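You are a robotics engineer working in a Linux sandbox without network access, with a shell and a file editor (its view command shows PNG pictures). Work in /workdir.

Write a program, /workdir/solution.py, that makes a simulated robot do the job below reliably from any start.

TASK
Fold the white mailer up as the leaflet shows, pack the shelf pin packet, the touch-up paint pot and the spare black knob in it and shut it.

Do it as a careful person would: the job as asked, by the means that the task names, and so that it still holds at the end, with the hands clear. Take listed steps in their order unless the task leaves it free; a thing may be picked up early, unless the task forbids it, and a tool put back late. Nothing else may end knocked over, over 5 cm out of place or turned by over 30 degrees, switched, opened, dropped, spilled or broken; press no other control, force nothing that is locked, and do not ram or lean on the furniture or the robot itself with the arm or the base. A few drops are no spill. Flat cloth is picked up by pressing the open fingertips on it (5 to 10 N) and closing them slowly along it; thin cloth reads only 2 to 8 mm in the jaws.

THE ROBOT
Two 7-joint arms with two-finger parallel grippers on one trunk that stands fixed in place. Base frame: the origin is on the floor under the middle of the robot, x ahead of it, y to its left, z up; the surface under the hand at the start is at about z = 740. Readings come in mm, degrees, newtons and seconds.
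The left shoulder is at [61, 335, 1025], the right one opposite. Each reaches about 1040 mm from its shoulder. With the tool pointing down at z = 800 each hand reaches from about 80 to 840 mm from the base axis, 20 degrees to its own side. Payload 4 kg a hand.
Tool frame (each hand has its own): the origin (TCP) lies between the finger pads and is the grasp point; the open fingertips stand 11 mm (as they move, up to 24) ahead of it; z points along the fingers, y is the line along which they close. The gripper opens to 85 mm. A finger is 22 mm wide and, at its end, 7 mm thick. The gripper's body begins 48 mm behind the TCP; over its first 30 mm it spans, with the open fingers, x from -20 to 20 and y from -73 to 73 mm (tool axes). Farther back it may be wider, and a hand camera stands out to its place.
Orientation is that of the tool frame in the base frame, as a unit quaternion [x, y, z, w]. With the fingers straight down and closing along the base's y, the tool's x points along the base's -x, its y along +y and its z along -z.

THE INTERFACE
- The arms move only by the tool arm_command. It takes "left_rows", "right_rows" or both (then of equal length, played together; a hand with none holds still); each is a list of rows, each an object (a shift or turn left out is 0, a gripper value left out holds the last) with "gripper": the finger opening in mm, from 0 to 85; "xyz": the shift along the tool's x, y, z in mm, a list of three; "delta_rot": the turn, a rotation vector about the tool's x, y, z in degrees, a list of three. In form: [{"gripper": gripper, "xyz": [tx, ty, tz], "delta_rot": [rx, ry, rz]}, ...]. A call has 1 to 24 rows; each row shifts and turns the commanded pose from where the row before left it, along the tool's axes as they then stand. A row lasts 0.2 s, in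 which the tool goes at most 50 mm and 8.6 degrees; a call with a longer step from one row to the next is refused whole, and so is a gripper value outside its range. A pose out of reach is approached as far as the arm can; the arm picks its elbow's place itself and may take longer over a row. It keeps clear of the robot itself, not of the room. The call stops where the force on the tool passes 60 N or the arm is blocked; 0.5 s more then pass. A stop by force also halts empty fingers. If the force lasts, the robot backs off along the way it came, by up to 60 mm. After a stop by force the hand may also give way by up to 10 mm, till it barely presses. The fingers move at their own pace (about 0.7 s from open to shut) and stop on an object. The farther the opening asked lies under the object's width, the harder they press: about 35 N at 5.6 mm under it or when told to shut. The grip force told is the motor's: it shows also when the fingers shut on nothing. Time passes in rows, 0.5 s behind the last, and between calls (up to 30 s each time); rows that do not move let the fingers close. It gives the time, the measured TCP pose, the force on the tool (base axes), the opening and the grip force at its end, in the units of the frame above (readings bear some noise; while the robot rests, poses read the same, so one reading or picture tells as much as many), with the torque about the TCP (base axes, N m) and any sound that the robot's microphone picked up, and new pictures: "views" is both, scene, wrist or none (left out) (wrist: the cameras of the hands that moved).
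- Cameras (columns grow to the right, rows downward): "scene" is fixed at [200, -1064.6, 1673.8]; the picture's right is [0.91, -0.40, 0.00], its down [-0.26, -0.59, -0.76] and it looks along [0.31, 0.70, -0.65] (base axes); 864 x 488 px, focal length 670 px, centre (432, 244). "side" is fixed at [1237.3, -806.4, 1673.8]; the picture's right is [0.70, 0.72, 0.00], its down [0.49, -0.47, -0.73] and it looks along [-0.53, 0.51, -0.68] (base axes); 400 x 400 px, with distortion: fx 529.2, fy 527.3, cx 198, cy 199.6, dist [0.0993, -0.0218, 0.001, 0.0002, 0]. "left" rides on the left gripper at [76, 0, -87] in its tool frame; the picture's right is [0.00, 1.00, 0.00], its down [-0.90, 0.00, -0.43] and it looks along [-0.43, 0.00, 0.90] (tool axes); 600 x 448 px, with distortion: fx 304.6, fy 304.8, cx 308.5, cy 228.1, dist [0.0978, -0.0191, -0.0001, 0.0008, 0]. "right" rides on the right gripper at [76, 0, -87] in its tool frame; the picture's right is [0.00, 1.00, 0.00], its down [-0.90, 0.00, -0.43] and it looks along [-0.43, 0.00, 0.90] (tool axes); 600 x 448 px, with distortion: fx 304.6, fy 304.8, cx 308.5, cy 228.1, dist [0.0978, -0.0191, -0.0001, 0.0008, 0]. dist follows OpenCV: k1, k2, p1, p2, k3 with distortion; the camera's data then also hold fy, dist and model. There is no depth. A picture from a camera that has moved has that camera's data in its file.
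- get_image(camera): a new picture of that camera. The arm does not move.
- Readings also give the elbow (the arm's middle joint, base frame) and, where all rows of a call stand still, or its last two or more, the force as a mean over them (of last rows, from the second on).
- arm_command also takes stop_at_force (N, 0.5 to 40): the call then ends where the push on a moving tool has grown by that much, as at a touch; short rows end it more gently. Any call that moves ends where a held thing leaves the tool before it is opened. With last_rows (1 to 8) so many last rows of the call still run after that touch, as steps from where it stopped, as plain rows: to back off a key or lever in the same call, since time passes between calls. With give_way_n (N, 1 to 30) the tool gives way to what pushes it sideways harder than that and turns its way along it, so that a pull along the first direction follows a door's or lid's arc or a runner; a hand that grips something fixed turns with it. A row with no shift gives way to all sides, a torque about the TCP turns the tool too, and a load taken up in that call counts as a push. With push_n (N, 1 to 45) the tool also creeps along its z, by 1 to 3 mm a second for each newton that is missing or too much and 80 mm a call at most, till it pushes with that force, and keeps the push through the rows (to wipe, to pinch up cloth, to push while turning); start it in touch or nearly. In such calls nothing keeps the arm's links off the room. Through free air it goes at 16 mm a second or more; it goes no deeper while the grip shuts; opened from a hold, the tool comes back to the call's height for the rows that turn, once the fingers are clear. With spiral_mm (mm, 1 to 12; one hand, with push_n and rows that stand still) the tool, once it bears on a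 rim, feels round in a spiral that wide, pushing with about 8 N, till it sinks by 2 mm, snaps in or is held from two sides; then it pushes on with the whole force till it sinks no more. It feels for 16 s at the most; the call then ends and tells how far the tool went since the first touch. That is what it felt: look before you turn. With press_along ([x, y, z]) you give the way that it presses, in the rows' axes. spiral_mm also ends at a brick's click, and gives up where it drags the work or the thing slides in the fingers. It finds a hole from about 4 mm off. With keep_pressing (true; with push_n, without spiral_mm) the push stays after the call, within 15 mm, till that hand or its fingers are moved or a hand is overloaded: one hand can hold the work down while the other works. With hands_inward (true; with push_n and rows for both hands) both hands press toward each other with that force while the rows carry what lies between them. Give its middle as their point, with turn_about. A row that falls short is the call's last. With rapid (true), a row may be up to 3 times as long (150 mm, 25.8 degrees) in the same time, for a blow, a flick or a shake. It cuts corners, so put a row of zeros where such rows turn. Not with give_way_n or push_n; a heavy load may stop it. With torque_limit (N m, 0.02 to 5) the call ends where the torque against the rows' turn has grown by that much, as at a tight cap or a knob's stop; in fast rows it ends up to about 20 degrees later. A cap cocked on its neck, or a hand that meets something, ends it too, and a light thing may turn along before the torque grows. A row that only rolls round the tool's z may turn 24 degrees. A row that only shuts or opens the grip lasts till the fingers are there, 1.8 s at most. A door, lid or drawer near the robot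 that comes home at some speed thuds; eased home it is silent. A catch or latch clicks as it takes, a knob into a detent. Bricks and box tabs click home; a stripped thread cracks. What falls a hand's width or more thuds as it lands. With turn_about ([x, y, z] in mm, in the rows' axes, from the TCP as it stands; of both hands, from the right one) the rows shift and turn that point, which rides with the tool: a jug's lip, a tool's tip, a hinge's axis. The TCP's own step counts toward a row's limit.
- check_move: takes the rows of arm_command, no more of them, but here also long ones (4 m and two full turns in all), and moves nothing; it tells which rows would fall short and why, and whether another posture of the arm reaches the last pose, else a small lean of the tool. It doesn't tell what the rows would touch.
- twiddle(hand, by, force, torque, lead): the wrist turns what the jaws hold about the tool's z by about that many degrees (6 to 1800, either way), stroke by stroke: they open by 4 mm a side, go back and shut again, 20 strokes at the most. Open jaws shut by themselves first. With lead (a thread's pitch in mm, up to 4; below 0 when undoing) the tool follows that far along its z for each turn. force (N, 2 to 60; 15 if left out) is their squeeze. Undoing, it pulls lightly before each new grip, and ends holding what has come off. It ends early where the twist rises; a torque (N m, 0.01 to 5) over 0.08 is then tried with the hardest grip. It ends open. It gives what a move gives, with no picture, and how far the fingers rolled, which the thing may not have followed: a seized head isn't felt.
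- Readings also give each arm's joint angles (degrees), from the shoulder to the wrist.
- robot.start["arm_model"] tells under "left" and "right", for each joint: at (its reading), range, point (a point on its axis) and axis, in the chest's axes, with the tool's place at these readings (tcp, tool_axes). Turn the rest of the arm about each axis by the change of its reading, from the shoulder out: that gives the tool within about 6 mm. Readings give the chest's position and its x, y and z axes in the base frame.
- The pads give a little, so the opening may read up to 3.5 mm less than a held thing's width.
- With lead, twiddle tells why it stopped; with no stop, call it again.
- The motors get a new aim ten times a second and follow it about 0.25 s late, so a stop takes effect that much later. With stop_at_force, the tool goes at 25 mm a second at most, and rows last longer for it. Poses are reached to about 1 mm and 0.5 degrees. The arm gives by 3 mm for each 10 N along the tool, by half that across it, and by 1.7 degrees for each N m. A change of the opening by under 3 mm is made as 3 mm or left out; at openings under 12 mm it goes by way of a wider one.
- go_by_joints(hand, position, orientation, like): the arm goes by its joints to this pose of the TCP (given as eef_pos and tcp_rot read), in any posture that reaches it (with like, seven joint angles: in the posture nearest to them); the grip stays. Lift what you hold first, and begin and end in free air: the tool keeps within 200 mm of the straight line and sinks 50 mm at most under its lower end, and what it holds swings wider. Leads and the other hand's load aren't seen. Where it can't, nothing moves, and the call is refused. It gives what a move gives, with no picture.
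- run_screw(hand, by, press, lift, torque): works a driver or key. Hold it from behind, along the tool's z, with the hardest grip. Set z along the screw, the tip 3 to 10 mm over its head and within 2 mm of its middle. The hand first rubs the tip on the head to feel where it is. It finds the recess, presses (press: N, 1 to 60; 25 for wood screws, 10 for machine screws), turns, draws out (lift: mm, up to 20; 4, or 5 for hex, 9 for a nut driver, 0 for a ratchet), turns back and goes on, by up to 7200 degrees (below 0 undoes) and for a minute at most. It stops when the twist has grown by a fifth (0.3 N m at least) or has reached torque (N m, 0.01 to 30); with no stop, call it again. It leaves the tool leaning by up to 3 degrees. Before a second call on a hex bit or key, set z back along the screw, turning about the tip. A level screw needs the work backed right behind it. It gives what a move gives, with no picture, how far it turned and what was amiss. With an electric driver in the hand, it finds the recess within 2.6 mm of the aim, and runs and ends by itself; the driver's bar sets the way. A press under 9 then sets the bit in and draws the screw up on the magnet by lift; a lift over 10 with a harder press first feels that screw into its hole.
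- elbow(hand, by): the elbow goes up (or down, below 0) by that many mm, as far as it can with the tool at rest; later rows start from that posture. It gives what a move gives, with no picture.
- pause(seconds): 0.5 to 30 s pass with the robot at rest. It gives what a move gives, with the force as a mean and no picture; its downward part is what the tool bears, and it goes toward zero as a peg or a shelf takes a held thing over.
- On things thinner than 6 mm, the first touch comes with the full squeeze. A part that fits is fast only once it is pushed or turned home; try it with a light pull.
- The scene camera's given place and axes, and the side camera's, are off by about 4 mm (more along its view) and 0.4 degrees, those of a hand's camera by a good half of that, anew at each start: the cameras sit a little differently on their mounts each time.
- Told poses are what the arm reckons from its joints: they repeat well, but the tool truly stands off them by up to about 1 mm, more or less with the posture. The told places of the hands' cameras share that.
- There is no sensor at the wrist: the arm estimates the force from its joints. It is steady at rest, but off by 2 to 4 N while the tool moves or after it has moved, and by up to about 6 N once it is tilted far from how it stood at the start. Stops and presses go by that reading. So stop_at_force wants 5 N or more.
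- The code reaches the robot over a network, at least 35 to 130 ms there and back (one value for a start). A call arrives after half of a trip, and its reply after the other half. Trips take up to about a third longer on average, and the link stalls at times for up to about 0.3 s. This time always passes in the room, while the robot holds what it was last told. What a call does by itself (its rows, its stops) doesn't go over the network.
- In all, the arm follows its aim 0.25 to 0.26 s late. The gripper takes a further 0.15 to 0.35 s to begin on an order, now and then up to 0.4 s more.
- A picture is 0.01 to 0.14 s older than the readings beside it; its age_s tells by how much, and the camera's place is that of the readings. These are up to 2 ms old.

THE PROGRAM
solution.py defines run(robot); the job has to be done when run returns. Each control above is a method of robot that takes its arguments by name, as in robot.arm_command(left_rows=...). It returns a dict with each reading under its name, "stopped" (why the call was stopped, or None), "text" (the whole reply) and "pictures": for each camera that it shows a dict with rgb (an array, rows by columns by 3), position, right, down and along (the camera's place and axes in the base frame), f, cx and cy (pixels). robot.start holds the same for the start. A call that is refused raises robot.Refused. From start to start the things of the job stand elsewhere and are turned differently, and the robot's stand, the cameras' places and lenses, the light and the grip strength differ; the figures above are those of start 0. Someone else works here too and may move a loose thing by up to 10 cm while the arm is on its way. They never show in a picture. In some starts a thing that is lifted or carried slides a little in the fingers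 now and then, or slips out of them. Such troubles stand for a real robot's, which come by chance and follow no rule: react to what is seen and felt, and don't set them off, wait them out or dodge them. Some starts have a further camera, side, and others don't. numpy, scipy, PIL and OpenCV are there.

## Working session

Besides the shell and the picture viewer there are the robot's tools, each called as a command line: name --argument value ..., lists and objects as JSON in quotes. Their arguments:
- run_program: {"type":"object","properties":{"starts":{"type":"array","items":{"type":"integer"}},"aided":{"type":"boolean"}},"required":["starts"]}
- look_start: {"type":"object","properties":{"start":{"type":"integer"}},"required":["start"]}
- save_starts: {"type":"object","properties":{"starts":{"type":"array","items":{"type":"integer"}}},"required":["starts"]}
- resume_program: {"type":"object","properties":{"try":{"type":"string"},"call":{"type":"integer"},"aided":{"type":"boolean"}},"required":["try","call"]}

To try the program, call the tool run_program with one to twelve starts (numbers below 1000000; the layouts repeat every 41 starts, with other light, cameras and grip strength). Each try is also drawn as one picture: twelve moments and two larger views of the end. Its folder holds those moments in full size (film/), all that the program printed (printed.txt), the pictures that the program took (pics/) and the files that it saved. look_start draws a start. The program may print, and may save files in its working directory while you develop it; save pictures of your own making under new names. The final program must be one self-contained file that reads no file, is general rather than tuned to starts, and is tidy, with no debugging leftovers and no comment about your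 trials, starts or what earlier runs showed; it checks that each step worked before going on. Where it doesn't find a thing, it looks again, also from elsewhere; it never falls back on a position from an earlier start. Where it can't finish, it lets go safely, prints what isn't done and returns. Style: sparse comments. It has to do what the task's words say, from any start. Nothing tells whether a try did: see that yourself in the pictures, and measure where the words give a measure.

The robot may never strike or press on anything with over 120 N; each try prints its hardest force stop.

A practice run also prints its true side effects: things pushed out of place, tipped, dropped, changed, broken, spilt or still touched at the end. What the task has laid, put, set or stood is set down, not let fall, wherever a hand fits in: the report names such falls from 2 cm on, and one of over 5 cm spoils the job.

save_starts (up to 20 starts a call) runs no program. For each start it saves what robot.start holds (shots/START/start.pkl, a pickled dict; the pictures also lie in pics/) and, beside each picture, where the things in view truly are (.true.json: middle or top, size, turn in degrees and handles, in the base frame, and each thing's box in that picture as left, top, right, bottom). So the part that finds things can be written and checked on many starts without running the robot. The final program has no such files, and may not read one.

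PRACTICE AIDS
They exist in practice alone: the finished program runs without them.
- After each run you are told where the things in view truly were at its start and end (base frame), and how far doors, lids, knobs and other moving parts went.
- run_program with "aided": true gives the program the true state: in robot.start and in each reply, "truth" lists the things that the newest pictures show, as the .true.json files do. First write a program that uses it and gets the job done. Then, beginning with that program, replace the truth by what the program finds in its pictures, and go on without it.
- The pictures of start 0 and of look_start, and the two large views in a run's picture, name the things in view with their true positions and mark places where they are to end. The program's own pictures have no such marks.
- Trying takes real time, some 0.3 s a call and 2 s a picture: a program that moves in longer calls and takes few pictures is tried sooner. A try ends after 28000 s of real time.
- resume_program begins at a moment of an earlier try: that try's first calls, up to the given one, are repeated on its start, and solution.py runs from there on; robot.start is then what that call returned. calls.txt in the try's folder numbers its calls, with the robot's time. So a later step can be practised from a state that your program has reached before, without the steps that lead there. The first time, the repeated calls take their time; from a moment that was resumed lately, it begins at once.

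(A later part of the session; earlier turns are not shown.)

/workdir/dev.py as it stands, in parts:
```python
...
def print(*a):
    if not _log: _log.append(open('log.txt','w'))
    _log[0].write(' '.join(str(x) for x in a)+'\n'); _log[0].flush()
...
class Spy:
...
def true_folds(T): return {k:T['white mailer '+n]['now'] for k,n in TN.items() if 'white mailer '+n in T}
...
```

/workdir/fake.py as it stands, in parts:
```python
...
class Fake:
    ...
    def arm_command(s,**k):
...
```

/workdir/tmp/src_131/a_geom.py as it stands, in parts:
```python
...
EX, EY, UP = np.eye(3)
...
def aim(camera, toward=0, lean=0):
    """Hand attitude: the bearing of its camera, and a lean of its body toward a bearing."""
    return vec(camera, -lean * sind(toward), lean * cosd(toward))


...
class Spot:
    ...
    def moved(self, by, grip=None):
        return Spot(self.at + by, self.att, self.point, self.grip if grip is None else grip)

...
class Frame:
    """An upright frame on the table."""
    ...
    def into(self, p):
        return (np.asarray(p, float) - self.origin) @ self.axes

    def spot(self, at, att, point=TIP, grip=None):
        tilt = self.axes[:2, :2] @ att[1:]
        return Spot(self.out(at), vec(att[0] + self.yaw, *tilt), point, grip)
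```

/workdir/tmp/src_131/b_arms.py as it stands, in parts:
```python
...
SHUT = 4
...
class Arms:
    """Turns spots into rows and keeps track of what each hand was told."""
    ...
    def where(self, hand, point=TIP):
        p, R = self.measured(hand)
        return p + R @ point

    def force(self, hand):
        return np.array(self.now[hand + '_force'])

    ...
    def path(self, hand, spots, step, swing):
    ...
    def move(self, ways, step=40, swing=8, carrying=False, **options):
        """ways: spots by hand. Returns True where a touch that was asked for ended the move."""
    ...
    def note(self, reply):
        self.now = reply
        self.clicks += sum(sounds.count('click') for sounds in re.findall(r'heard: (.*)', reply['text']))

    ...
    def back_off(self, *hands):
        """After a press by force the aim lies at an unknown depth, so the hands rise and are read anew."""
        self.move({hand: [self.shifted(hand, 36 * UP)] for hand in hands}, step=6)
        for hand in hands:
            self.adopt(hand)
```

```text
truly, at the start (base frame, mm): white mailer middle [540.0, -304.0, 742.0], turned -170.0 degrees; shelf pin packet middle [598.0, 39.0, 750.0], turned 113.0 degrees; white mailer inside top [541.0, -308.0, 743.0], turned -170.0 degrees; touch-up paint pot middle [512.0, -121.0, 755.0], turned 61.0 degrees; spare black knob middle [678.0, -31.0, 752.0], turned -165.0 degrees; white mailer lid middle [570.0, -472.0, 743.0], turned to 0.3 degrees (shut 90.0, open 0.0); white mailer back wall middle [555.0, -389.0, 742.0], turned to 0.3 degrees (shut 90.0, open 0.0); white mailer right lid wing middle [473.0, -490.0, 743.0], turned to 0.1 degrees (shut 90.0, open 0.0); white mailer tuck flap middle [584.0, -552.0, 744.0], turned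 to -0.0 degrees (shut 90.0, open 0.0); white mailer right back ear middle [447.0, -407.0, 742.0], turned to -0.0 degrees (shut 90.0, open 0.0); white mailer left lid wing middle [667.0, -456.0, 743.0], turned to -0.0 degrees (shut 90.0, open 0.0); white mailer left back ear middle [663.0, -369.0, 742.0], turned to -0.0 degrees (shut 90.0, open 0.0); white mailer right outer wall middle [424.0, -325.0, 742.0], turned to 0.0 degrees (shut 90.0, open 0.0); white mailer left outer wall middle [657.0, -284.0, 742.0], turned to 0.3 degrees (shut 90.0, open 0.0); white mailer right wall top middle [392.0, -331.0, 742.0], turned to -0.0 degrees (shut 90.0, open 0.0); white mailer left wall top middle [689.0, -278.0, 742.0], turned to 0.0 degrees (shut 90.0, open 0.0)
truly, at the end (base frame, mm): white mailer middle [492.0, -72.0, 741.0], turned -180.0 degrees; shelf pin packet middle [491.0, -100.0, 753.0], turned 90.0 degrees; white mailer inside top [492.0, -76.0, 743.0], turned -180.0 degrees; touch-up paint pot middle [516.0, -54.0, 758.0], turned 61.0 degrees; spare black knob middle [464.0, -54.0, 755.0], turned -166.0 degrees; green cloth middle [576.0, -699.0, 741.0], its own corners [[415.0, -889.0, 741.0], [720.0, -887.0, 741.0], [727.0, -522.0, 741.0], [422.0, -524.0, 741.0]], 100% lying open
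truly, parts that move: white mailer lid turns from 90 (shut) to 0 (open) degrees: 0.3 at the start, -4.3 to 91.5 on the way, 91.5 at the end; white mailer back wall turns from 90 (shut) to 0 (open) degrees: 0.3 at the start, -0.1 to 154.4 on the way, 90.9 at the end; white mailer right lid wing turns from 90 (shut) to 0 (open) degrees: 0.1 at the start, -15.1 to 162.4 on the way, 95.8 at the end; white mailer tuck flap turns from 90 (shut) to 0 (open) degrees: -0 at the start, -1.5 to 101.1 on the way, 88 at the end; white mailer right back ear turns from 90 (shut) to 0 (open) degrees: -0 at the start, -52.7 to 160.4 on the way, 89.5 at the end; white mailer left lid wing turns from 90 (shut) to 0 (open) degrees: -0 at the start, -15.6 to 155.4 on the way, 91.5 at the end; white mailer left back ear turns from 90 (shut) to 0 (open) degrees: -0 at the start, -52.7 to 157.4 on the way, 89.5 at the end; white mailer right outer wall turns from 90 (shut) to 0 (open) degrees: 0 at the start, -0.3 to 90.6 on the way, 89.5 at the end
While trying to lock the side wall on the right: the card is caught
The mailer is folded, packed and shut.

start 1016: the program ran to its end; ended at 1243 s after 506 calls; force stops 0; side effects: none; picture: runs/132_start1016/film.png
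truly, at the start (base frame, mm): white mailer middle [613.0, -28.0, 741.0], turned 173.0 degrees; shelf pin packet middle [514.0, 141.0, 750.0], turned -25.0 degrees; white mailer inside top [612.0, -32.0, 743.0], turned 173.0 degrees; touch-up paint pot middle [435.0, 207.0, 755.0], turned -25.0 degrees; spare black knob middle [653.0, 172.0, 752.0], turned 140.0 degrees; white mailer right back ear middle [494.0, -99.0, 741.0], turned to 0.0 degrees (shut 90.0, open 0.0); white mailer right lid wing middle [494.0, -186.0, 741.0], turned to 0.0 degrees (shut 90.0, open 0.0); white mailer back wall middle [602.0, -114.0, 741.0], turned to -0.0 degrees (shut 90.0, open 0.0); white mailer lid middle [592.0, -198.0, 741.0], turned to -0.0 degrees (shut 90.0, open 0.0); white mailer right outer wall middle [496.0, -14.0, 741.0], turned to -0.0 degrees (shut 90.0, open 0.0); white mailer right wall top middle [463.0, -10.0, 741.0], turned to 0.0 degrees (shut 90.0, open 0.0); white mailer right inner wall middle [431.0, -6.0, 741.0], turned to 0.0 degrees (shut 90.0, open 0.0); white mailer tuck flap middle [583.0, -278.0, 741.0], turned to -0.0 degrees (shut 90.0, open 0.0); white mailer left back ear middle [712.0, -126.0, 741.0], turned to 0.0 degrees (shut 90.0, open 0.0); white mailer left lid wing middle [690.0, -210.0, 741.0], turned to 0.0 degrees (shut 90.0, open 0.0); white mailer right front ear middle [514.0, 69.0, 741.0], turned to -0.0 degrees (shut 90.0, open 0.0)
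truly, at the end (base frame, mm): white mailer middle [502.0, -60.0, 741.0], turned 180.0 degrees; shelf pin packet middle [501.0, -88.0, 753.0], turned 89.0 degrees; white mailer inside top [502.0, -64.0, 743.0], turned 180.0 degrees; touch-up paint pot middle [529.0, -41.0, 758.0], turned -26.0 degrees; spare black knob middle [476.0, -44.0, 755.0], turned 140.0 degrees; green cloth middle [576.0, -499.0, 741.0], its own corners [[415.0, -689.0, 741.0], [720.0, -687.0, 741.0], [725.0, -322.0, 741.0], [423.0, -324.0, 741.0]], 100% lying open; filler tub middle [505.0, -747.0, 761.0], turned -90.0 degrees; stain bottle middle [593.0, -747.0, 773.0], turned -90.0 degrees; roller sleeve middle [675.0, -747.0, 778.0], turned 90.0 degrees
truly, parts that move: white mailer right back ear turns from 90 (shut) to 0 (open) degrees: 0 at the start, -38.3 to 155.6 on the way, 89.5 at the end; white mailer right lid wing turns from 90 (shut) to 0 (open) degrees: 0 at the start, -15.4 to 165 on the way, 97 at the end; white mailer back wall turns from 90 (shut) to 0 (open) degrees: -0 at the start, -0.1 to 150.5 on the way, 90.9 at the end; white mailer lid turns from 90 (shut) to 0 (open) degrees: -0 at the start, -5.4 to 91.5 on the way, 91.5 at the end; white mailer right outer wall turns from 90 (shut) to 0 (open) degrees: -0 at the start, -0.3 to 90.5 on the way, 89.6 at the end; white mailer right wall top turns from 90 (shut) to 0 (open) degrees: 0 at the start, 0 to 99.2 on the way, 81.5 at the end; white mailer right inner wall turns from 90 (shut) to 0 (open) degrees: 0 at the start, 0 to 109.1 on the way, 97.8 at the end; white mailer tuck flap turns from 90 (shut) to 0 (open) degrees: -0 at the start, -1.1 to 109.5 on the way, 88 at the end
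While trying to pack the shelf pin packet: stopped in row 14 (left hand): the held thing left the tool; the commanded pose is now the measured one
The mailer is folded, packed and shut.

start 1017: the program ran to its end; ended at 1231 s after 501 calls; force stops 0; side effects: none; picture: runs/132_start1017/film.png
truly, at the start (base frame, mm): white mailer middle [518.0, -203.0, 742.0], turned -135.0 degrees; shelf pin packet middle [682.0, 18.0, 750.0], turned -165.0 degrees; white mailer inside top [521.0, -206.0, 744.0], turned -135.0 degrees; touch-up paint pot middle [531.0, 161.0, 755.0], turned 120.0 degrees; spare black knob middle [682.0, 165.0, 752.0], turned 179.0 degrees; white mailer right outer wall middle [435.0, -287.0, 742.0], turned to -0.2 degrees (shut 90.0, open 0.0); white mailer back wall middle [579.0, -264.0, 742.0], turned to 0.3 degrees (shut 90.0, open 0.0); white mailer front wall middle [458.0, -143.0, 742.0], turned to 0.1 degrees (shut 90.0, open 0.0); white mailer right back ear middle [501.0, -341.0, 743.0], turned to -0.0 degrees (shut 90.0, open 0.0); white mailer left front ear middle [536.0, -66.0, 742.0], turned to 0.3 degrees (shut 90.0, open 0.0); white mailer right wall top middle [412.0, -310.0, 743.0], turned to -0.0 degrees (shut 90.0, open 0.0); white mailer right front ear middle [381.0, -221.0, 742.0], turned to -0.0 degrees (shut 90.0, open 0.0); white mailer right inner wall middle [389.0, -333.0, 743.0], turned to -0.0 degrees (shut 90.0, open 0.0); white mailer left outer wall middle [602.0, -120.0, 742.0], turned to 0.3 degrees (shut 90.0, open 0.0); white mailer left inner wall middle [648.0, -73.0, 742.0], turned to 0.0 degrees (shut 90.0, open 0.0); white mailer lid middle [639.0, -323.0, 743.0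], turned to 0.0 degrees (shut 90.0, open 0.0)
truly, at the end (base frame, mm): white mailer middle [508.0, -53.0, 741.0], turned -180.0 degrees; shelf pin packet middle [510.0, -80.0, 753.0], turned 180.0 degrees; white mailer inside top [508.0, -57.0, 743.0], turned -180.0 degrees; touch-up paint pot middle [534.0, -34.0, 758.0], turned 119.0 degrees; spare black knob middle [482.0, -35.0, 755.0], turned 149.0 degrees; green cloth middle [577.0, -548.0, 741.0], its own corners [[414.0, -736.0, 741.0], [720.0, -737.0, 741.0], [728.0, -374.0, 741.0], [426.0, -375.0, 741.0]], 100% lying open; filler tub middle [505.0, -797.0, 761.0], turned -90.0 degrees; stain bottle middle [593.0, -797.0, 773.0], turned -90.0 degrees; roller sleeve middle [675.0, -797.0, 778.0], turned 90.0 degrees
truly, parts that move: white mailer right outer wall turns from 90 (shut) to 0 (open) degrees: -0.2 at the start, -0.6 to 90.5 on the way, 89.5 at the end; white mailer back wall turns from 90 (shut) to 0 (open) degrees: 0.3 at the start, -0.1 to 153.5 on the way, 90.9 at the end; white mailer front wall turns from 90 (shut) to 0 (open) degrees: 0.1 at the start, 0 to 135.9 on the way, 89.5 at the end; white mailer right back ear turns from 90 (shut) to 0 (open) degrees: -0 at the start, -49.6 to 158.6 on the way, 89.5 at the end; white mailer left front ear turns from 90 (shut) to 0 (open) degrees: 0.3 at the start, -2.8 to 163.2 on the way, 89.5 at the end; white mailer right wall top turns from 90 (shut) to 0 (open) degrees: -0 at the start, -0 to 99.4 on the way, 90.4 at the end; white mailer right front ear turns from 90 (shut) to 0 (open) degrees: -0 at the start, -2.8 to 157 on the way, 89.5 at the end; white mailer right inner wall turns from 90 (shut) to 0 (open) degrees: -0 at the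 start, -0 to 109.1 on the way, 88.9 at the end
The mailer is folded, packed and shut.

start 1018: the program ran to its end; ended at 1225 s after 479 calls; force stops 0; side effects: none; picture: runs/132_start1018/film.png
truly, at the start (base frame, mm): white mailer middle [496.0, -36.0, 741.0], turned -79.0 degrees; shelf pin packet middle [465.0, 255.0, 750.0], turned 118.0 degrees; white mailer inside top [500.0, -35.0, 743.0], turned -79.0 degrees; touch-up paint pot middle [705.0, 167.0, 755.0], turned 162.0 degrees; spare black knob middle [549.0, 209.0, 752.0], turned 27.0 degrees; white mailer front wall middle [412.0, -52.0, 741.0], turned to 0.0 degrees (shut 90.0, open 0.0); white mailer right front ear middle [433.0, -160.0, 741.0], turned to -0.0 degrees (shut 90.0, open 0.0); white mailer right outer wall middle [517.0, -152.0, 741.0], turned to -0.0 degrees (shut 90.0, open 0.0); white mailer right wall top middle [524.0, -184.0, 741.0], turned to 0.0 degrees (shut 90.0, open 0.0); white mailer right inner wall middle [529.0, -216.0, 741.0], turned to 0.0 degrees (shut 90.0, open 0.0); white mailer back wall middle [581.0, -20.0, 741.0], turned to -0.0 degrees (shut 90.0, open 0.0); white mailer right back ear middle [599.0, -129.0, 741.0], turned to 0.0 degrees (shut 90.0, open 0.0); white mailer left front ear middle [392.0, 56.0, 741.0], turned to -0.0 degrees (shut 90.0, open 0.0); white mailer left outer wall middle [474.0, 80.0, 741.0], turned to -0.0 degrees (shut 90.0, open 0.0); white mailer left wall top middle [468.0, 112.0, 741.0], turned to 0.0 degrees (shut 90.0, open 0.0); white mailer left back ear middle [559.0, 87.0, 741.0], turned to 0.0 degrees (shut 90.0, open 0.0)
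truly, at the end (base frame, mm): white mailer middle [505.0, -59.0, 741.0], turned 180.0 degrees; shelf pin packet middle [506.0, -85.0, 753.0], turned 89.0 degrees; white mailer inside top [505.0, -63.0, 743.0], turned 180.0 degrees; touch-up paint pot middle [532.0, -39.0, 758.0], turned 146.0 degrees; spare black knob middle [479.0, -39.0, 755.0], turned 27.0 degrees; green cloth middle [576.0, -499.0, 741.0], its own corners [[415.0, -689.0, 741.0], [720.0, -687.0, 741.0], [727.0, -322.0, 741.0], [421.0, -324.0, 741.0]], 100% lying open; filler tub middle [505.0, -747.0, 761.0], turned -90.0 degrees; stain bottle middle [593.0, -747.0, 773.0], turned -90.0 degrees; roller sleeve middle [675.0, -747.0, 778.0], turned 90.0 degrees
truly, parts that move: white mailer front wall turns from 90 (shut) to 0 (open) degrees: 0 at the start, 0 to 150.2 on the way, 89.3 at the end; white mailer right front ear turns from 90 (shut) to 0 (open) degrees: -0 at the start, -42.2 to 156.8 on the way, 89.5 at the end; white mailer right outer wall turns from 90 (shut) to 0 (open) degrees: -0 at the start, -0.2 to 90.5 on the way, 89.5 at the end; white mailer right wall top turns from 90 (shut) to 0 (open) degrees: 0 at the start, 0 to 99.1 on the way, 90.9 at the end; white mailer right inner wall turns from 90 (shut) to 0 (open) degrees: 0 at the start, 0 to 109.1 on the way, 88.4 at the end; white mailer back wall turns from 90 (shut) to 0 (open) degrees: -0 at the start, -0.1 to 150.8 on the way, 91.1 at the end; white mailer right back ear turns from 90 (shut) to 0 (open) degrees: 0 at the start, -39.6 to 161 on the way, 89.5 at the end; white mailer left front ear turns from 90 (shut) to 0 (open) degrees: -0 at the start, -42.2 to 159.1 on the way, 89.5 at the end
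The mailer is folded, packed and shut.

start 1019: the program ran to its end; ended at 1189 s after 473 calls; force stops 0; side effects: none; picture: runs/132_start1019/film.png
truly, at the start (base frame, mm): white mailer middle [492.0, -169.0, 741.0], turned -154.0 degrees; shelf pin packet middle [474.0, 96.0, 750.0], turned -88.0 degrees; white mailer inside top [493.0, -172.0, 743.0], turned -154.0 degrees; touch-up paint pot middle [675.0, 97.0, 755.0], turned -133.0 degrees; spare black knob middle [552.0, 146.0, 752.0], turned -76.0 degrees; white mailer lid middle [567.0, -322.0, 742.0], turned to 0.4 degrees (shut 90.0, open 0.0); white mailer right lid wing middle [478.0, -366.0, 742.0], turned to -0.0 degrees (shut 90.0, open 0.0); white mailer back wall middle [530.0, -246.0, 742.0], turned to 0.2 degrees (shut 90.0, open 0.0); white mailer tuck flap middle [602.0, -394.0, 743.0], turned to 0.1 degrees (shut 90.0, open 0.0); white mailer right back ear middle [430.0, -293.0, 742.0], turned to -0.0 degrees (shut 90.0, open 0.0); white mailer left lid wing middle [656.0, -279.0, 742.0], turned to -0.0 degrees (shut 90.0, open 0.0); white mailer left back ear middle [628.0, -196.0, 742.0], turned to -0.0 degrees (shut 90.0, open 0.0); white mailer right outer wall middle [386.0, -221.0, 742.0], turned to 0.0 degrees (shut 90.0, open 0.0); white mailer right wall top middle [356.0, -235.0, 742.0], turned to 0.0 degrees (shut 90.0, open 0.0); white mailer left outer wall middle [598.0, -117.0, 742.0], turned to 0.0 degrees (shut 90.0, open 0.0); white mailer right inner wall middle [327.0, -249.0, 742.0], turned to 0.0 degrees (shut 90.0, open 0.0)
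truly, at the end (base frame, mm): white mailer middle [469.0, -75.0, 741.0], turned 180.0 degrees; shelf pin packet middle [467.0, -103.0, 753.0], turned 1.0 degrees; white mailer inside top [469.0, -79.0, 743.0], turned 180.0 degrees; touch-up paint pot middle [494.0, -56.0, 758.0], turned 45.0 degrees; spare black knob middle [441.0, -57.0, 755.0], turned -77.0 degrees; green cloth middle [526.0, -599.0, 741.0], its own corners [[365.0, -789.0, 741.0], [670.0, -787.0, 741.0], [677.0, -422.0, 741.0], [372.0, -423.0, 741.0]], 100% lying open
truly, parts that move: white mailer lid turns from 90 (shut) to 0 (open) degrees: 0.4 at the start, -4.3 to 91.5 on the way, 91.5 at the end; white mailer right lid wing turns from 90 (shut) to 0 (open) degrees: -0 at the start, -15.7 to 163.5 on the way, 96.3 at the end; white mailer back wall turns from 90 (shut) to 0 (open) degrees: 0.2 at the start, -0.1 to 153.2 on the way, 90.9 at the end; white mailer tuck flap turns from 90 (shut) to 0 (open) degrees: 0.1 at the start, -0.9 to 113 on the way, 88.1 at the end; white mailer right back ear turns from 90 (shut) to 0 (open) degrees: -0 at the start, -48.6 to 154.6 on the way, 89.5 at the end; white mailer left lid wing turns from 90 (shut) to 0 (open) degrees: -0 at the start, -15.9 to 156.9 on the way, 91.5 at the end; white mailer left back ear turns from 90 (shut) to 0 (open) degrees: -0 at the start, -48.6 to 158.8 on the way, 89.5 at the end; white mailer right outer wall turns from 90 (shut) to 0 (open) degrees: 0 at the start, -1.4 to 90.5 on the way, 89.5 at the end
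The mailer is folded, packed and shut.

start 1020: the program ran to its end; ended at 1157 s after 463 calls; force stops 0; side effects: none; picture: runs/132_start1020/film.png
truly, at the start (base frame, mm): white mailer middle [562.0, -124.0, 741.0], turned 153.0 degrees; shelf pin packet middle [383.0, 56.0, 750.0], turned -30.0 degrees; white mailer inside top [560.0, -128.0, 743.0], turned 153.0 degrees; touch-up paint pot middle [577.0, 93.0, 755.0], turned 77.0 degrees; spare black knob middle [477.0, 128.0, 752.0], turned 75.0 degrees; white mailer lid middle [485.0, -277.0, 741.0], turned to -0.0 degrees (shut 90.0, open 0.0); white mailer back wall middle [523.0, -201.0, 741.0], turned to -0.0 degrees (shut 90.0, open 0.0); white mailer right lid wing middle [397.0, -233.0, 741.0], turned to 0.0 degrees (shut 90.0, open 0.0); white mailer tuck flap middle [449.0, -349.0, 741.0], turned to -0.0 degrees (shut 90.0, open 0.0); white mailer left lid wing middle [573.0, -322.0, 741.0], turned to 0.0 degrees (shut 90.0, open 0.0); white mailer right back ear middle [426.0, -151.0, 741.0], turned to 0.0 degrees (shut 90.0, open 0.0); white mailer left back ear middle [622.0, -249.0, 741.0], turned to 0.0 degrees (shut 90.0, open 0.0); white mailer right outer wall middle [456.0, -71.0, 741.0], turned to -0.0 degrees (shut 90.0, open 0.0); white mailer right front ear middle [501.0, 1.0, 741.0], turned to -0.0 degrees (shut 90.0, open 0.0); white mailer left outer wall middle [667.0, -177.0, 741.0], turned to -0.0 degrees (shut 90.0, open 0.0); white mailer right wall top middle [427.0, -57.0, 741.0], turned to 0.0 degrees (shut 90.0, open 0.0)
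truly, at the end (base frame, mm): white mailer middle [477.0, -76.0, 741.0], turned 180.0 degrees; shelf pin packet middle [473.0, -103.0, 753.0], turned 0.0 degrees; white mailer inside top [477.0, -80.0, 743.0], turned 180.0 degrees; touch-up paint pot middle [502.0, -60.0, 758.0], turned 76.0 degrees; spare black knob middle [446.0, -59.0, 755.0], turned 74.0 degrees; green cloth middle [526.0, -599.0, 741.0], its own corners [[365.0, -789.0, 741.0], [670.0, -787.0, 741.0], [677.0, -422.0, 741.0], [371.0, -424.0, 741.0]], 100% lying open
truly, parts that move: white mailer lid turns from 90 (shut) to 0 (open) degrees: -0 at the start, -6.3 to 91.5 on the way, 91.4 at the end; white mailer back wall turns from 90 (shut) to 0 (open) degrees: -0 at the start, -0.1 to 152.5 on the way, 91 at the end; white mailer right lid wing turns from 90 (shut) to 0 (open) degrees: 0 at the start, -15.5 to 162.3 on the way, 95.8 at the end; white mailer tuck flap turns from 90 (shut) to 0 (open) degrees: -0 at the start, -1.3 to 108.2 on the way, 88.1 at the end; white mailer left lid wing turns from 90 (shut) to 0 (open) degrees: 0 at the start, -15.7 to 157.3 on the way, 92.4 at the end; white mailer right back ear turns from 90 (shut) to 0 (open) degrees: 0 at the start, -46.1 to 159.7 on the way, 89.5 at the end; white mailer left back ear turns from 90 (shut) to 0 (open) degrees: 0 at the start, -46.1 to 156.4 on the way, 89.5 at the end; white mailer right outer wall turns from 90 (shut) to 0 (open) degrees: -0 at the start, -1.3 to 90.6 on the way, 89.5 at the end
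The mailer is folded, packed and shut.

start 1021: the program ran to its end; ended at 1261 s after 497 calls; force stops 0; side effects: none; picture: runs/132_start1021/film.png
truly, at the start (base frame, mm): white mailer middle [434.0, -57.0, 741.0], turned -95.0 degrees; shelf pin packet middle [411.0, 217.0, 750.0], turned 0.0 degrees; white mailer inside top [438.0, -57.0, 743.0], turned -95.0 degrees; touch-up paint pot middle [600.0, 260.0, 755.0], turned 3.0 degrees; spare black knob middle [552.0, 141.0, 752.0], turned -170.0 degrees; white mailer back wall middle [520.0, -64.0, 741.0], turned to -0.0 degrees (shut 90.0, open 0.0); white mailer lid middle [604.0, -71.0, 741.0], turned to -0.0 degrees (shut 90.0, open 0.0); white mailer right back ear middle [509.0, -173.0, 741.0], turned to 0.0 degrees (shut 90.0, open 0.0); white mailer right lid wing middle [596.0, -169.0, 741.0], turned to 0.0 degrees (shut 90.0, open 0.0); white mailer left back ear middle [527.0, 46.0, 741.0], turned to 0.0 degrees (shut 90.0, open 0.0); white mailer left lid wing middle [613.0, 28.0, 741.0], turned to 0.0 degrees (shut 90.0, open 0.0); white mailer right outer wall middle [424.0, -174.0, 741.0], turned to -0.0 degrees (shut 90.0, open 0.0); white mailer tuck flap middle [684.0, -77.0, 741.0], turned to -0.0 degrees (shut 90.0, open 0.0); white mailer right wall top middle [421.0, -207.0, 741.0], turned to 0.0 degrees (shut 90.0, open 0.0); white mailer left outer wall middle [443.0, 61.0, 741.0], turned to -0.0 degrees (shut 90.0, open 0.0); white mailer right inner wall middle [419.0, -239.0, 741.0], turned to 0.0 degrees (shut 90.0, open 0.0)
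truly, at the end (base frame, mm): white mailer middle [471.0, -74.0, 741.0], turned -180.0 degrees; shelf pin packet middle [471.0, -100.0, 753.0], turned 0.0 degrees; white mailer inside top [471.0, -78.0, 743.0], turned -180.0 degrees; touch-up paint pot middle [496.0, -55.0, 758.0], turned -26.0 degrees; spare black knob middle [444.0, -54.0, 755.0], turned -166.0 degrees; green cloth middle [526.0, -499.0, 741.0], its own corners [[365.0, -689.0, 741.0], [670.0, -688.0, 741.0], [676.0, -323.0, 741.0], [372.0, -324.0, 741.0]], 100% lying open; stain bottle middle [543.0, -747.0, 773.0], turned -90.0 degrees; roller sleeve middle [625.0, -747.0, 778.0], turned 90.0 degrees; filler tub middle [455.0, -747.0, 761.0], turned -90.0 degrees
truly, parts that move: white mailer back wall turns from 90 (shut) to 0 (open) degrees: -0 at the start, -0 to 152.3 on the way, 90.9 at the end; white mailer lid turns from 90 (shut) to 0 (open) degrees: -0 at the start, -4.4 to 91.5 on the way, 91.5 at the end; white mailer right back ear turns from 90 (shut) to 0 (open) degrees: 0 at the start, -45.4 to 155.7 on the way, 89.5 at the end; white mailer right lid wing turns from 90 (shut) to 0 (open) degrees: 0 at the start, -15.7 to 158 on the way, 92.7 at the end; white mailer left back ear turns from 90 (shut) to 0 (open) degrees: 0 at the start, -23.9 to 161.3 on the way, 89.5 at the end; white mailer left lid wing turns from 90 (shut) to 0 (open) degrees: 0 at the start, -15.3 to 154.1 on the way, 90.6 at the end; white mailer right outer wall turns from 90 (shut) to 0 (open) degrees: -0 at the start, -0.3 to 90.5 on the way, 89.5 at the end; white mailer tuck flap turns from 90 (shut) to 0 (open) degrees: -0 at the start, -0.1 to 117.1 on the way, 88.1 at the end
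While trying to pack the black knob: stopped in row 10 (left hand): the held thing left the tool; the commanded pose is now the measured one
The mailer is folded, packed and shut.

start 1022: the program ran to its end; ended at 1224 s after 482 calls; force stops 0; side effects: none; picture: runs/132_start1022/film.png
truly, at the start (base frame, mm): white mailer middle [520.0, -77.0, 741.0], turned -126.0 degrees; shelf pin packet middle [461.0, 164.0, 750.0], turned -145.0 degrees; white mailer inside top [523.0, -79.0, 743.0], turned -126.0 degrees; touch-up paint pot middle [427.0, 89.0, 755.0], turned 29.0 degrees; spare black knob middle [636.0, 203.0, 752.0], turned 39.0 degrees; white mailer right back ear middle [524.0, -216.0, 741.0], turned to 0.0 degrees (shut 90.0, open 0.0); white mailer right outer wall middle [451.0, -173.0, 741.0], turned to -0.0 degrees (shut 90.0, open 0.0); white mailer back wall middle [590.0, -127.0, 741.0], turned to -0.0 degrees (shut 90.0, open 0.0); white mailer right wall top middle [431.0, -199.0, 741.0], turned to 0.0 degrees (shut 90.0, open 0.0); white mailer right inner wall middle [413.0, -226.0, 741.0], turned to 0.0 degrees (shut 90.0, open 0.0); white mailer right lid wing middle [601.0, -257.0, 741.0], turned to 0.0 degrees (shut 90.0, open 0.0); white mailer right front ear middle [387.0, -117.0, 741.0], turned to -0.0 degrees (shut 90.0, open 0.0); white mailer lid middle [658.0, -177.0, 741.0], turned to -0.0 degrees (shut 90.0, open 0.0); white mailer front wall middle [450.0, -27.0, 741.0], turned to 0.0 degrees (shut 90.0, open 0.0); white mailer left back ear middle [653.0, -38.0, 741.0], turned to 0.0 degrees (shut 90.0, open 0.0); white mailer left outer wall middle [589.0, 19.0, 741.0], turned to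 -0.0 degrees (shut 90.0, open 0.0)
truly, at the end (base frame, mm): white mailer middle [470.0, -78.0, 741.0], turned 179.0 degrees; shelf pin packet middle [469.0, -104.0, 753.0], turned 180.0 degrees; white mailer inside top [470.0, -82.0, 743.0], turned 179.0 degrees; touch-up paint pot middle [494.0, -59.0, 758.0], turned 27.0 degrees; spare black knob middle [442.0, -56.0, 755.0], turned -156.0 degrees; green cloth middle [526.0, -549.0, 741.0], its own corners [[365.0, -739.0, 741.0], [670.0, -737.0, 741.0], [676.0, -372.0, 741.0], [371.0, -374.0, 741.0]], 100% lying open; stain bottle middle [543.0, -797.0, 773.0], turned -90.0 degrees; roller sleeve middle [625.0, -797.0, 778.0], turned 90.0 degrees; filler tub middle [455.0, -797.0, 761.0], turned -90.0 degrees
truly, parts that move: white mailer right back ear turns from 90 (shut) to 0 (open) degrees: 0 at the start, -28 to 158.5 on the way, 89.5 at the end; white mailer right outer wall turns from 90 (shut) to 0 (open) degrees: -0 at the start, -0.3 to 90.5 on the way, 89.5 at the end; white mailer back wall turns from 90 (shut) to 0 (open) degrees: -0 at the start, -0.2 to 148.2 on the way, 90.9 at the end; white mailer right wall top turns from 90 (shut) to 0 (open) degrees: 0 at the start, -0.7 to 99.3 on the way, 90.1 at the end; white mailer right inner wall turns from 90 (shut) to 0 (open) degrees: 0 at the start, 0 to 109.6 on the way, 89.2 at the end; white mailer right lid wing turns from 90 (shut) to 0 (open) degrees: 0 at the start, -15 to 163.2 on the way, 96.6 at the end; white mailer right front ear turns from 90 (shut) to 0 (open) degrees: -0 at the start, -42.2 to 156.6 on the way, 89.5 at the end; white mailer lid turns from 90 (shut) to 0 (open) degrees: -0 at the start, -4.2 to 91.5 on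 the way, 91.5 at the end
The mailer is folded, packed and shut.

start 1023: the program ran to its end; ended at 1237 s after 482 calls; force stops 0; side effects: none; picture: runs/132_start1023/film.png
truly, at the start (base frame, mm): white mailer middle [468.0, -244.0, 741.0], turned -61.0 degrees; shelf pin packet middle [669.0, 19.0, 750.0], turned 114.0 degrees; white mailer inside top [472.0, -242.0, 743.0], turned -61.0 degrees; touch-up paint pot middle [518.0, 51.0, 755.0], turned 169.0 degrees; spare black knob middle [447.0, -7.0, 752.0], turned -106.0 degrees; white mailer front wall middle [394.0, -287.0, 741.0], turned to 0.0 degrees (shut 90.0, open 0.0); white mailer right front ear middle [449.0, -382.0, 741.0], turned to -0.0 degrees (shut 90.0, open 0.0); white mailer right outer wall middle [526.0, -347.0, 741.0], turned to -0.0 degrees (shut 90.0, open 0.0); white mailer right wall top middle [543.0, -376.0, 741.0], turned to 0.0 degrees (shut 90.0, open 0.0); white mailer back wall middle [543.0, -202.0, 741.0], turned to -0.0 degrees (shut 90.0, open 0.0); white mailer right back ear middle [596.0, -298.0, 741.0], turned to 0.0 degrees (shut 90.0, open 0.0); white mailer right inner wall middle [559.0, -404.0, 741.0], turned to 0.0 degrees (shut 90.0, open 0.0); white mailer left lid wing middle [569.0, -74.0, 741.0], turned to 0.0 degrees (shut 90.0, open 0.0); white mailer left front ear middle [341.0, -190.0, 741.0], turned to -0.0 degrees (shut 90.0, open 0.0); white mailer left outer wall middle [410.0, -142.0, 741.0], turned to -0.0 degrees (shut 90.0, open 0.0); white mailer left back ear middle [488.0, -107.0, 741.0], turned to 0.0 degrees (shut 90.0, open 0.0)
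truly, at the end (base frame, mm): white mailer middle [463.0, -74.0, 741.0], turned 180.0 degrees; shelf pin packet middle [464.0, -101.0, 753.0], turned 0.0 degrees; white mailer inside top [463.0, -78.0, 743.0], turned 180.0 degrees; touch-up paint pot middle [491.0, -55.0, 758.0], turned 169.0 degrees; spare black knob middle [439.0, -56.0, 755.0], turned -107.0 degrees; green cloth middle [526.0, -699.0, 741.0], its own corners [[365.0, -889.0, 741.0], [670.0, -887.0, 741.0], [677.0, -522.0, 741.0], [371.0, -524.0, 741.0]], 100% lying open
truly, parts that move: white mailer front wall turns from 90 (shut) to 0 (open) degrees: 0 at the start, 0 to 150.2 on the way, 89.5 at the end; white mailer right front ear turns from 90 (shut) to 0 (open) degrees: -0 at the start, -41.9 to 158.2 on the way, 89.5 at the end; white mailer right outer wall turns from 90 (shut) to 0 (open) degrees: -0 at the start, -0.3 to 90.5 on the way, 89.5 at the end; white mailer right wall top turns from 90 (shut) to 0 (open) degrees: 0 at the start, 0 to 99.3 on the way, 91.3 at the end; white mailer back wall turns from 90 (shut) to 0 (open) degrees: -0 at the start, -0.1 to 153.7 on the way, 90.9 at the end; white mailer right back ear turns from 90 (shut) to 0 (open) degrees: 0 at the start, -50.5 to 158.6 on the way, 89.5 at the end; white mailer right inner wall turns from 90 (shut) to 0 (open) degrees: 0 at the start, 0 to 108.5 on the way, 88 at the end; white mailer left lid wing turns from 90 (shut) to 0 (open) degrees: 0 at the start, -15.7 to 161 on the way, 95.3 at the end
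The mailer is folded, packed and shut.
```

```bash
cd /workdir && ./L 132 && cp tmp/m.png tmp/m1.png; grep -nE "heard|click" runs/132_start1016/calls.txt | head; ls runs/132_start1016/ ; sed -n 255,330p runs/132_start1016/calls.txt | awk '{printf "%s %s %s | ", $1,$2,substr($4,1,3)}'
```

```text
12 (1520, 870)
calls.txt
film
film.png
pics
printed.txt
solution.py
255 650.8 go_ | 256 654.3 go_ | 257 657.6 arm | 258 658.7 pau | 259 658.8 get | 260 661.1 arm | 261 665.3 arm | 262 667.2 arm | 263 668.5 arm | 264 669.9 arm | 265 672.9 arm | 266 674.2 arm | 267 675.4 arm | 268 676.7 arm | 269 679.9 arm | 270 680.9 pau | 271 681.0 get | 272 686.2 arm | 273 687.6 arm | 274 689.2 arm | 275 690.9 arm | 276 693.3 arm | 277 694.8 arm | 278 697.5 arm | 279 699.9 arm | 280 701.2 arm | 281 703.7 arm | 282 705.0 arm | 283 710.0 arm | 284 712.5 arm | 285 713.7 arm | 286 715.2 arm | 287 717.0 arm | 288 722.4 arm | 289 727.7 arm | 290 729.1 arm | 291 733.0 arm | 292 735.4 arm | 293 736.2 arm | 294 737.5 arm | 295 741.0 arm | 296 742.3 arm | 297 747.7 arm | 298 749.3 arm | 299 752.5 arm | 300 754.0 arm | 301 759.6 arm | 302 760.9 arm | 303 764.3 arm | 304 766.3 arm | 305 768.4 arm | 306 769.6 arm | 307 771.9 arm | 308 774.6 arm | 309 778.7 go_ | 310 783.5 go_ | 311 785.0 arm | 312 789.4 arm | 313 790.4 pau | 314 790.5 get | 315 793.9 arm | 316 797.9 arm | 317 798.6 arm | 318 800.5 arm | 319 802.3 arm | 320 806.9 arm | 321 808.0 arm | 322 813.4 arm | 323 814.6 arm | 324 822.1 pau | 325 825.1 arm | 326 826.2 arm | 327 827.4 arm | 328 829.6 arm | 329 830.7 arm | 330 834.8 go_ | 
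```

View /workdir/tmp/m1.png

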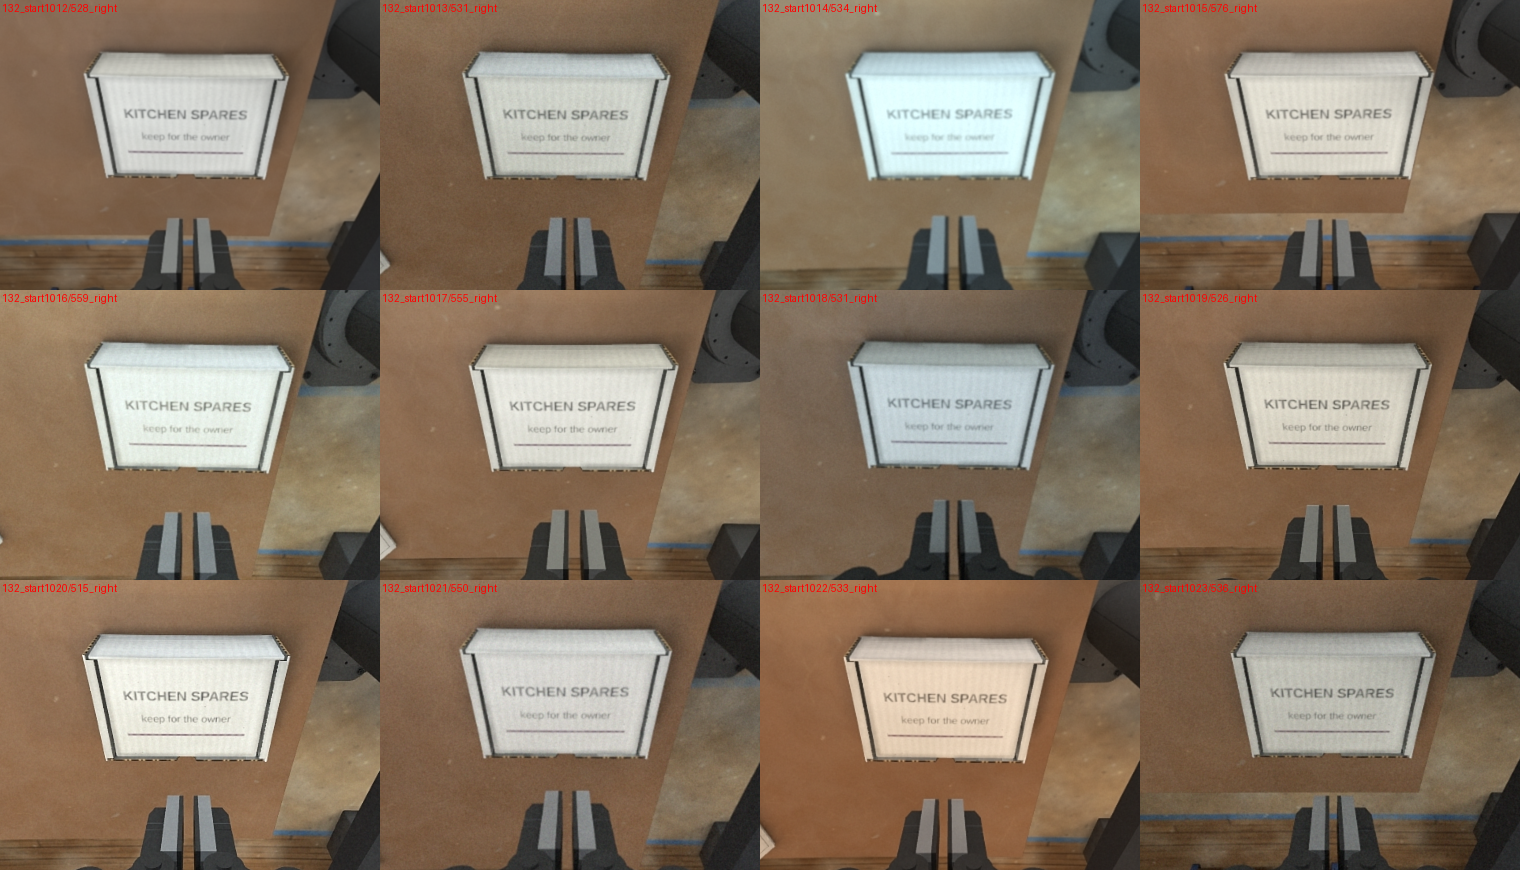

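```bash
cd /workdir && cat > solution.py <<'E'
import sys; sys.path.insert(0,'/workdir'); import dev
def run(robot):
    R=dev.Spy(robot)
    print(robot.start['text'][-900:])
    for c in ('scene','side','left','right'):
        try: R.get_image(camera=c)
        except Exception: pass
    f=dev.true_folds(R.T); m=R.T['white mailer']; B=dev.Frame(*m['centre'][:2],740,m['yaw']); A=dev.Arms(R)
    print({dev.nm(k):v for k,v in f.items()}, m['centre'], m['yaw'], B.into(A.where('left')), A.force('left'))
E
```

```text
(no output)
```

resume_program --try "132_start1016" --call 304 --aided true

```text
start 1016: the program ran to its end; ended at 767 s after 4 calls; force stops 0; side effects: spares box front is still touched; picture: runs/133_start1016/film.png
truly, at the start (base frame, mm): white mailer middle [613.0, -28.0, 741.0], turned 173.0 degrees; shelf pin packet middle [514.0, 141.0, 750.0], turned -25.0 degrees; white mailer inside top [612.0, -32.0, 743.0], turned 173.0 degrees; touch-up paint pot middle [435.0, 207.0, 755.0], turned -25.0 degrees; spare black knob middle [653.0, 172.0, 752.0], turned 140.0 degrees; white mailer right back ear middle [494.0, -99.0, 741.0], turned to 0.0 degrees (shut 90.0, open 0.0); white mailer right lid wing middle [494.0, -186.0, 741.0], turned to 0.0 degrees (shut 90.0, open 0.0); white mailer back wall middle [602.0, -114.0, 741.0], turned to -0.0 degrees (shut 90.0, open 0.0); white mailer lid middle [592.0, -198.0, 741.0], turned to -0.0 degrees (shut 90.0, open 0.0); white mailer right outer wall middle [496.0, -14.0, 741.0], turned to -0.0 degrees (shut 90.0, open 0.0); white mailer right wall top middle [463.0, -10.0, 741.0], turned to 0.0 degrees (shut 90.0, open 0.0); white mailer right inner wall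 middle [431.0, -6.0, 741.0], turned to 0.0 degrees (shut 90.0, open 0.0); white mailer tuck flap middle [583.0, -278.0, 741.0], turned to -0.0 degrees (shut 90.0, open 0.0); white mailer left back ear middle [712.0, -126.0, 741.0], turned to 0.0 degrees (shut 90.0, open 0.0); white mailer left lid wing middle [690.0, -210.0, 741.0], turned to 0.0 degrees (shut 90.0, open 0.0); white mailer right front ear middle [514.0, 69.0, 741.0], turned to -0.0 degrees (shut 90.0, open 0.0)
truly, at the end (base frame, mm): white mailer middle [489.0, -219.0, 742.0], turned 90.0 degrees; shelf pin packet middle [514.0, 141.0, 750.0], turned -25.0 degrees; white mailer inside top [485.0, -219.0, 744.0], turned 90.0 degrees; touch-up paint pot middle [435.0, 207.0, 755.0], turned -25.0 degrees; spare black knob middle [653.0, 172.0, 752.0], turned 140.0 degrees; white mailer left front ear middle [520.0, -304.0, 770.0], turned to 89.5 degrees (shut 90.0, open 0.0); white mailer right wall top middle [489.0, -134.0, 802.0], turned to 81.0 degrees (shut 90.0, open 0.0); white mailer front wall middle [545.0, -219.0, 771.0], turned to 90.1 degrees (shut 90.0, open 0.0); white mailer left wall top middle [489.0, -304.0, 801.0], turned to 90.2 degrees (shut 90.0, open 0.0); white mailer left inner wall middle [489.0, -300.0, 772.0], turned to 89.1 degrees (shut 90.0, open 0.0); white mailer left outer wall middle [489.0, -307.0, 772.0], turned to 89.5 degrees (shut 90.0, open 0.0); white mailer right front ear middle [521.0, -134.0, 771.0], turned to 89.5 degrees (shut 90.0, open 0.0); white mailer right inner wall middle [489.0, -137.0, 774.0], turned to 98.2 degrees (shut 90.0, open 0.0); white mailer right outer wall middle [489.0, -130.0, 773.0], turned to 89.6 degrees (shut 90.0, open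 0.0); white mailer right lid wing middle [430.0, -120.0, 858.0], turned to -2.3 degrees (shut 90.0, open 0.0); white mailer lid middle [430.0, -219.0, 857.0], turned to -1.2 degrees (shut 90.0, open 0.0)
truly, parts that move: white mailer right back ear turns from 90 (shut) to 0 (open) degrees: 0 at the start, -38.3 to 155.6 on the way, 89.5 at the end; white mailer right lid wing turns from 90 (shut) to 0 (open) degrees: 0 at the start, -15.4 to 0.6 on the way, -2.3 at the end; white mailer back wall turns from 90 (shut) to 0 (open) degrees: -0 at the start, -0.1 to 150.5 on the way, 88.9 at the end; white mailer lid turns from 90 (shut) to 0 (open) degrees: -0 at the start, -5.4 to 11.9 on the way, -1.2 at the end; white mailer right outer wall turns from 90 (shut) to 0 (open) degrees: -0 at the start, -0.3 to 90.5 on the way, 89.6 at the end; white mailer right wall top turns from 90 (shut) to 0 (open) degrees: 0 at the start, 0 to 99.2 on the way, 81 at the end; white mailer right inner wall turns from 90 (shut) to 0 (open) degrees: 0 at the start, 0 to 109.1 on the way, 98.2 at the end; white mailer tuck flap turns from 90 (shut) to 0 (open) degrees: -0 at the start, -0 to 3.3 on the way, 0.9 at the end
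time: 766.3
left_eef_pos: [513.5, -140.3, 845.0]
left_tcp_rot: [0.946, 0.324, 0.0, 0.001]
left_force: [1.8, 0.1, 0.7]
left_ft_torque: [-0.02, 0.3, 0.23]
left_gripper_width: 2.8
left_gripper_force: 0.1
left_joint angles: [43.5, 57.6, -6.6, 50.7, 5.8, 71.8, -86.6]
left_elbow: [321.1, 90.1, 1251.2]
right_eef_pos: [545.1, -276.0, 792.2]
right_tcp_rot: [0.675, 0.674, 0.212, -0.213]
right_force: [1.9, -0.7, 0.6]
right_ft_torque: [0.02, 0.34, 0.18]
right_gripper_width: 2.8
right_gripper_force: 32.5
right_joint angles: [-50.9, 80.9, -79.8, 93.7, 51.0, 58.6, 60.0]
right_elbow: [313.1, -659.2, 1097.1]
left joints allow a turn about the tool's z of: [280.0, -100.0]
chest position: [-0.0, -0.1, 1025.0]
chest axes: [[1.0, 0.0, 0.0], [0.0, 1.0, 0.0], [0.0, 0.0, 1.0]]
{'front': 90.1, 'lid': -1.2, 'o+': 89.6, 't+': 81.0, 'i+': 98.2, 'w+': -2.3, 'e+-': 89.5, 'e++': 89.5, 'o-': 89.5, 't-': 90.2, 'i-': 89.1, 'e--': 89.5} [489.0, -219.0, 742.0] 90.0 [ 78.7 -24.5  81. ] [1.8 0.1 0.7]
```

```bash
cd /workdir && sed -n 298,306p runs/132_start1016/calls.txt; cat > solution.py <<'E'
import sys; sys.path.insert(0,'/workdir'); import dev
from dev import vec,aim,UP,Frame,SHUT
def run(robot):
    R=dev.Spy(robot); A=dev.Arms(R)
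    def st(tag):
        for c in ('scene','left'):
            try: R.get_image(camera=c)
            except Exception: pass
        f=dev.true_folds(R.T); m=R.T['white mailer']; B=Frame(*m['centre'][:2],740,m['yaw'])
        print(tag,f['top',1],f['inner',1],m['centre'],m.get('tilt'),B.into(A.where('left')),A.force('left'),A.force('right'),A.clicks)
        return B
    B=st('start')
    for x,y,F in ((78.7,-25,24),(82,-26,24),(82,-10,24),(82,-26,35)):
        over=B.spot([x,y,80],aim(270+38),grip=SHUT)
        A.move({'left':[over.moved(5*UP),over,over]})
        A.move({'left':[over.moved(-23*UP)]},step=3); st('down')
        A.note(R.arm_command(left_rows=[{'xyz':[0,0,0]}]*8,push_n=F)); st('pressed')
        A.back_off('left'); st('off')
E
```

```text
298 749.3 s arm_command
299 752.5 s arm_command
300 754.0 s arm_command
301 759.6 s arm_command
302 760.9 s arm_command
303 764.3 s arm_command
304 766.3 s arm_command
305 768.4 s arm_command
306 769.6 s arm_command
```

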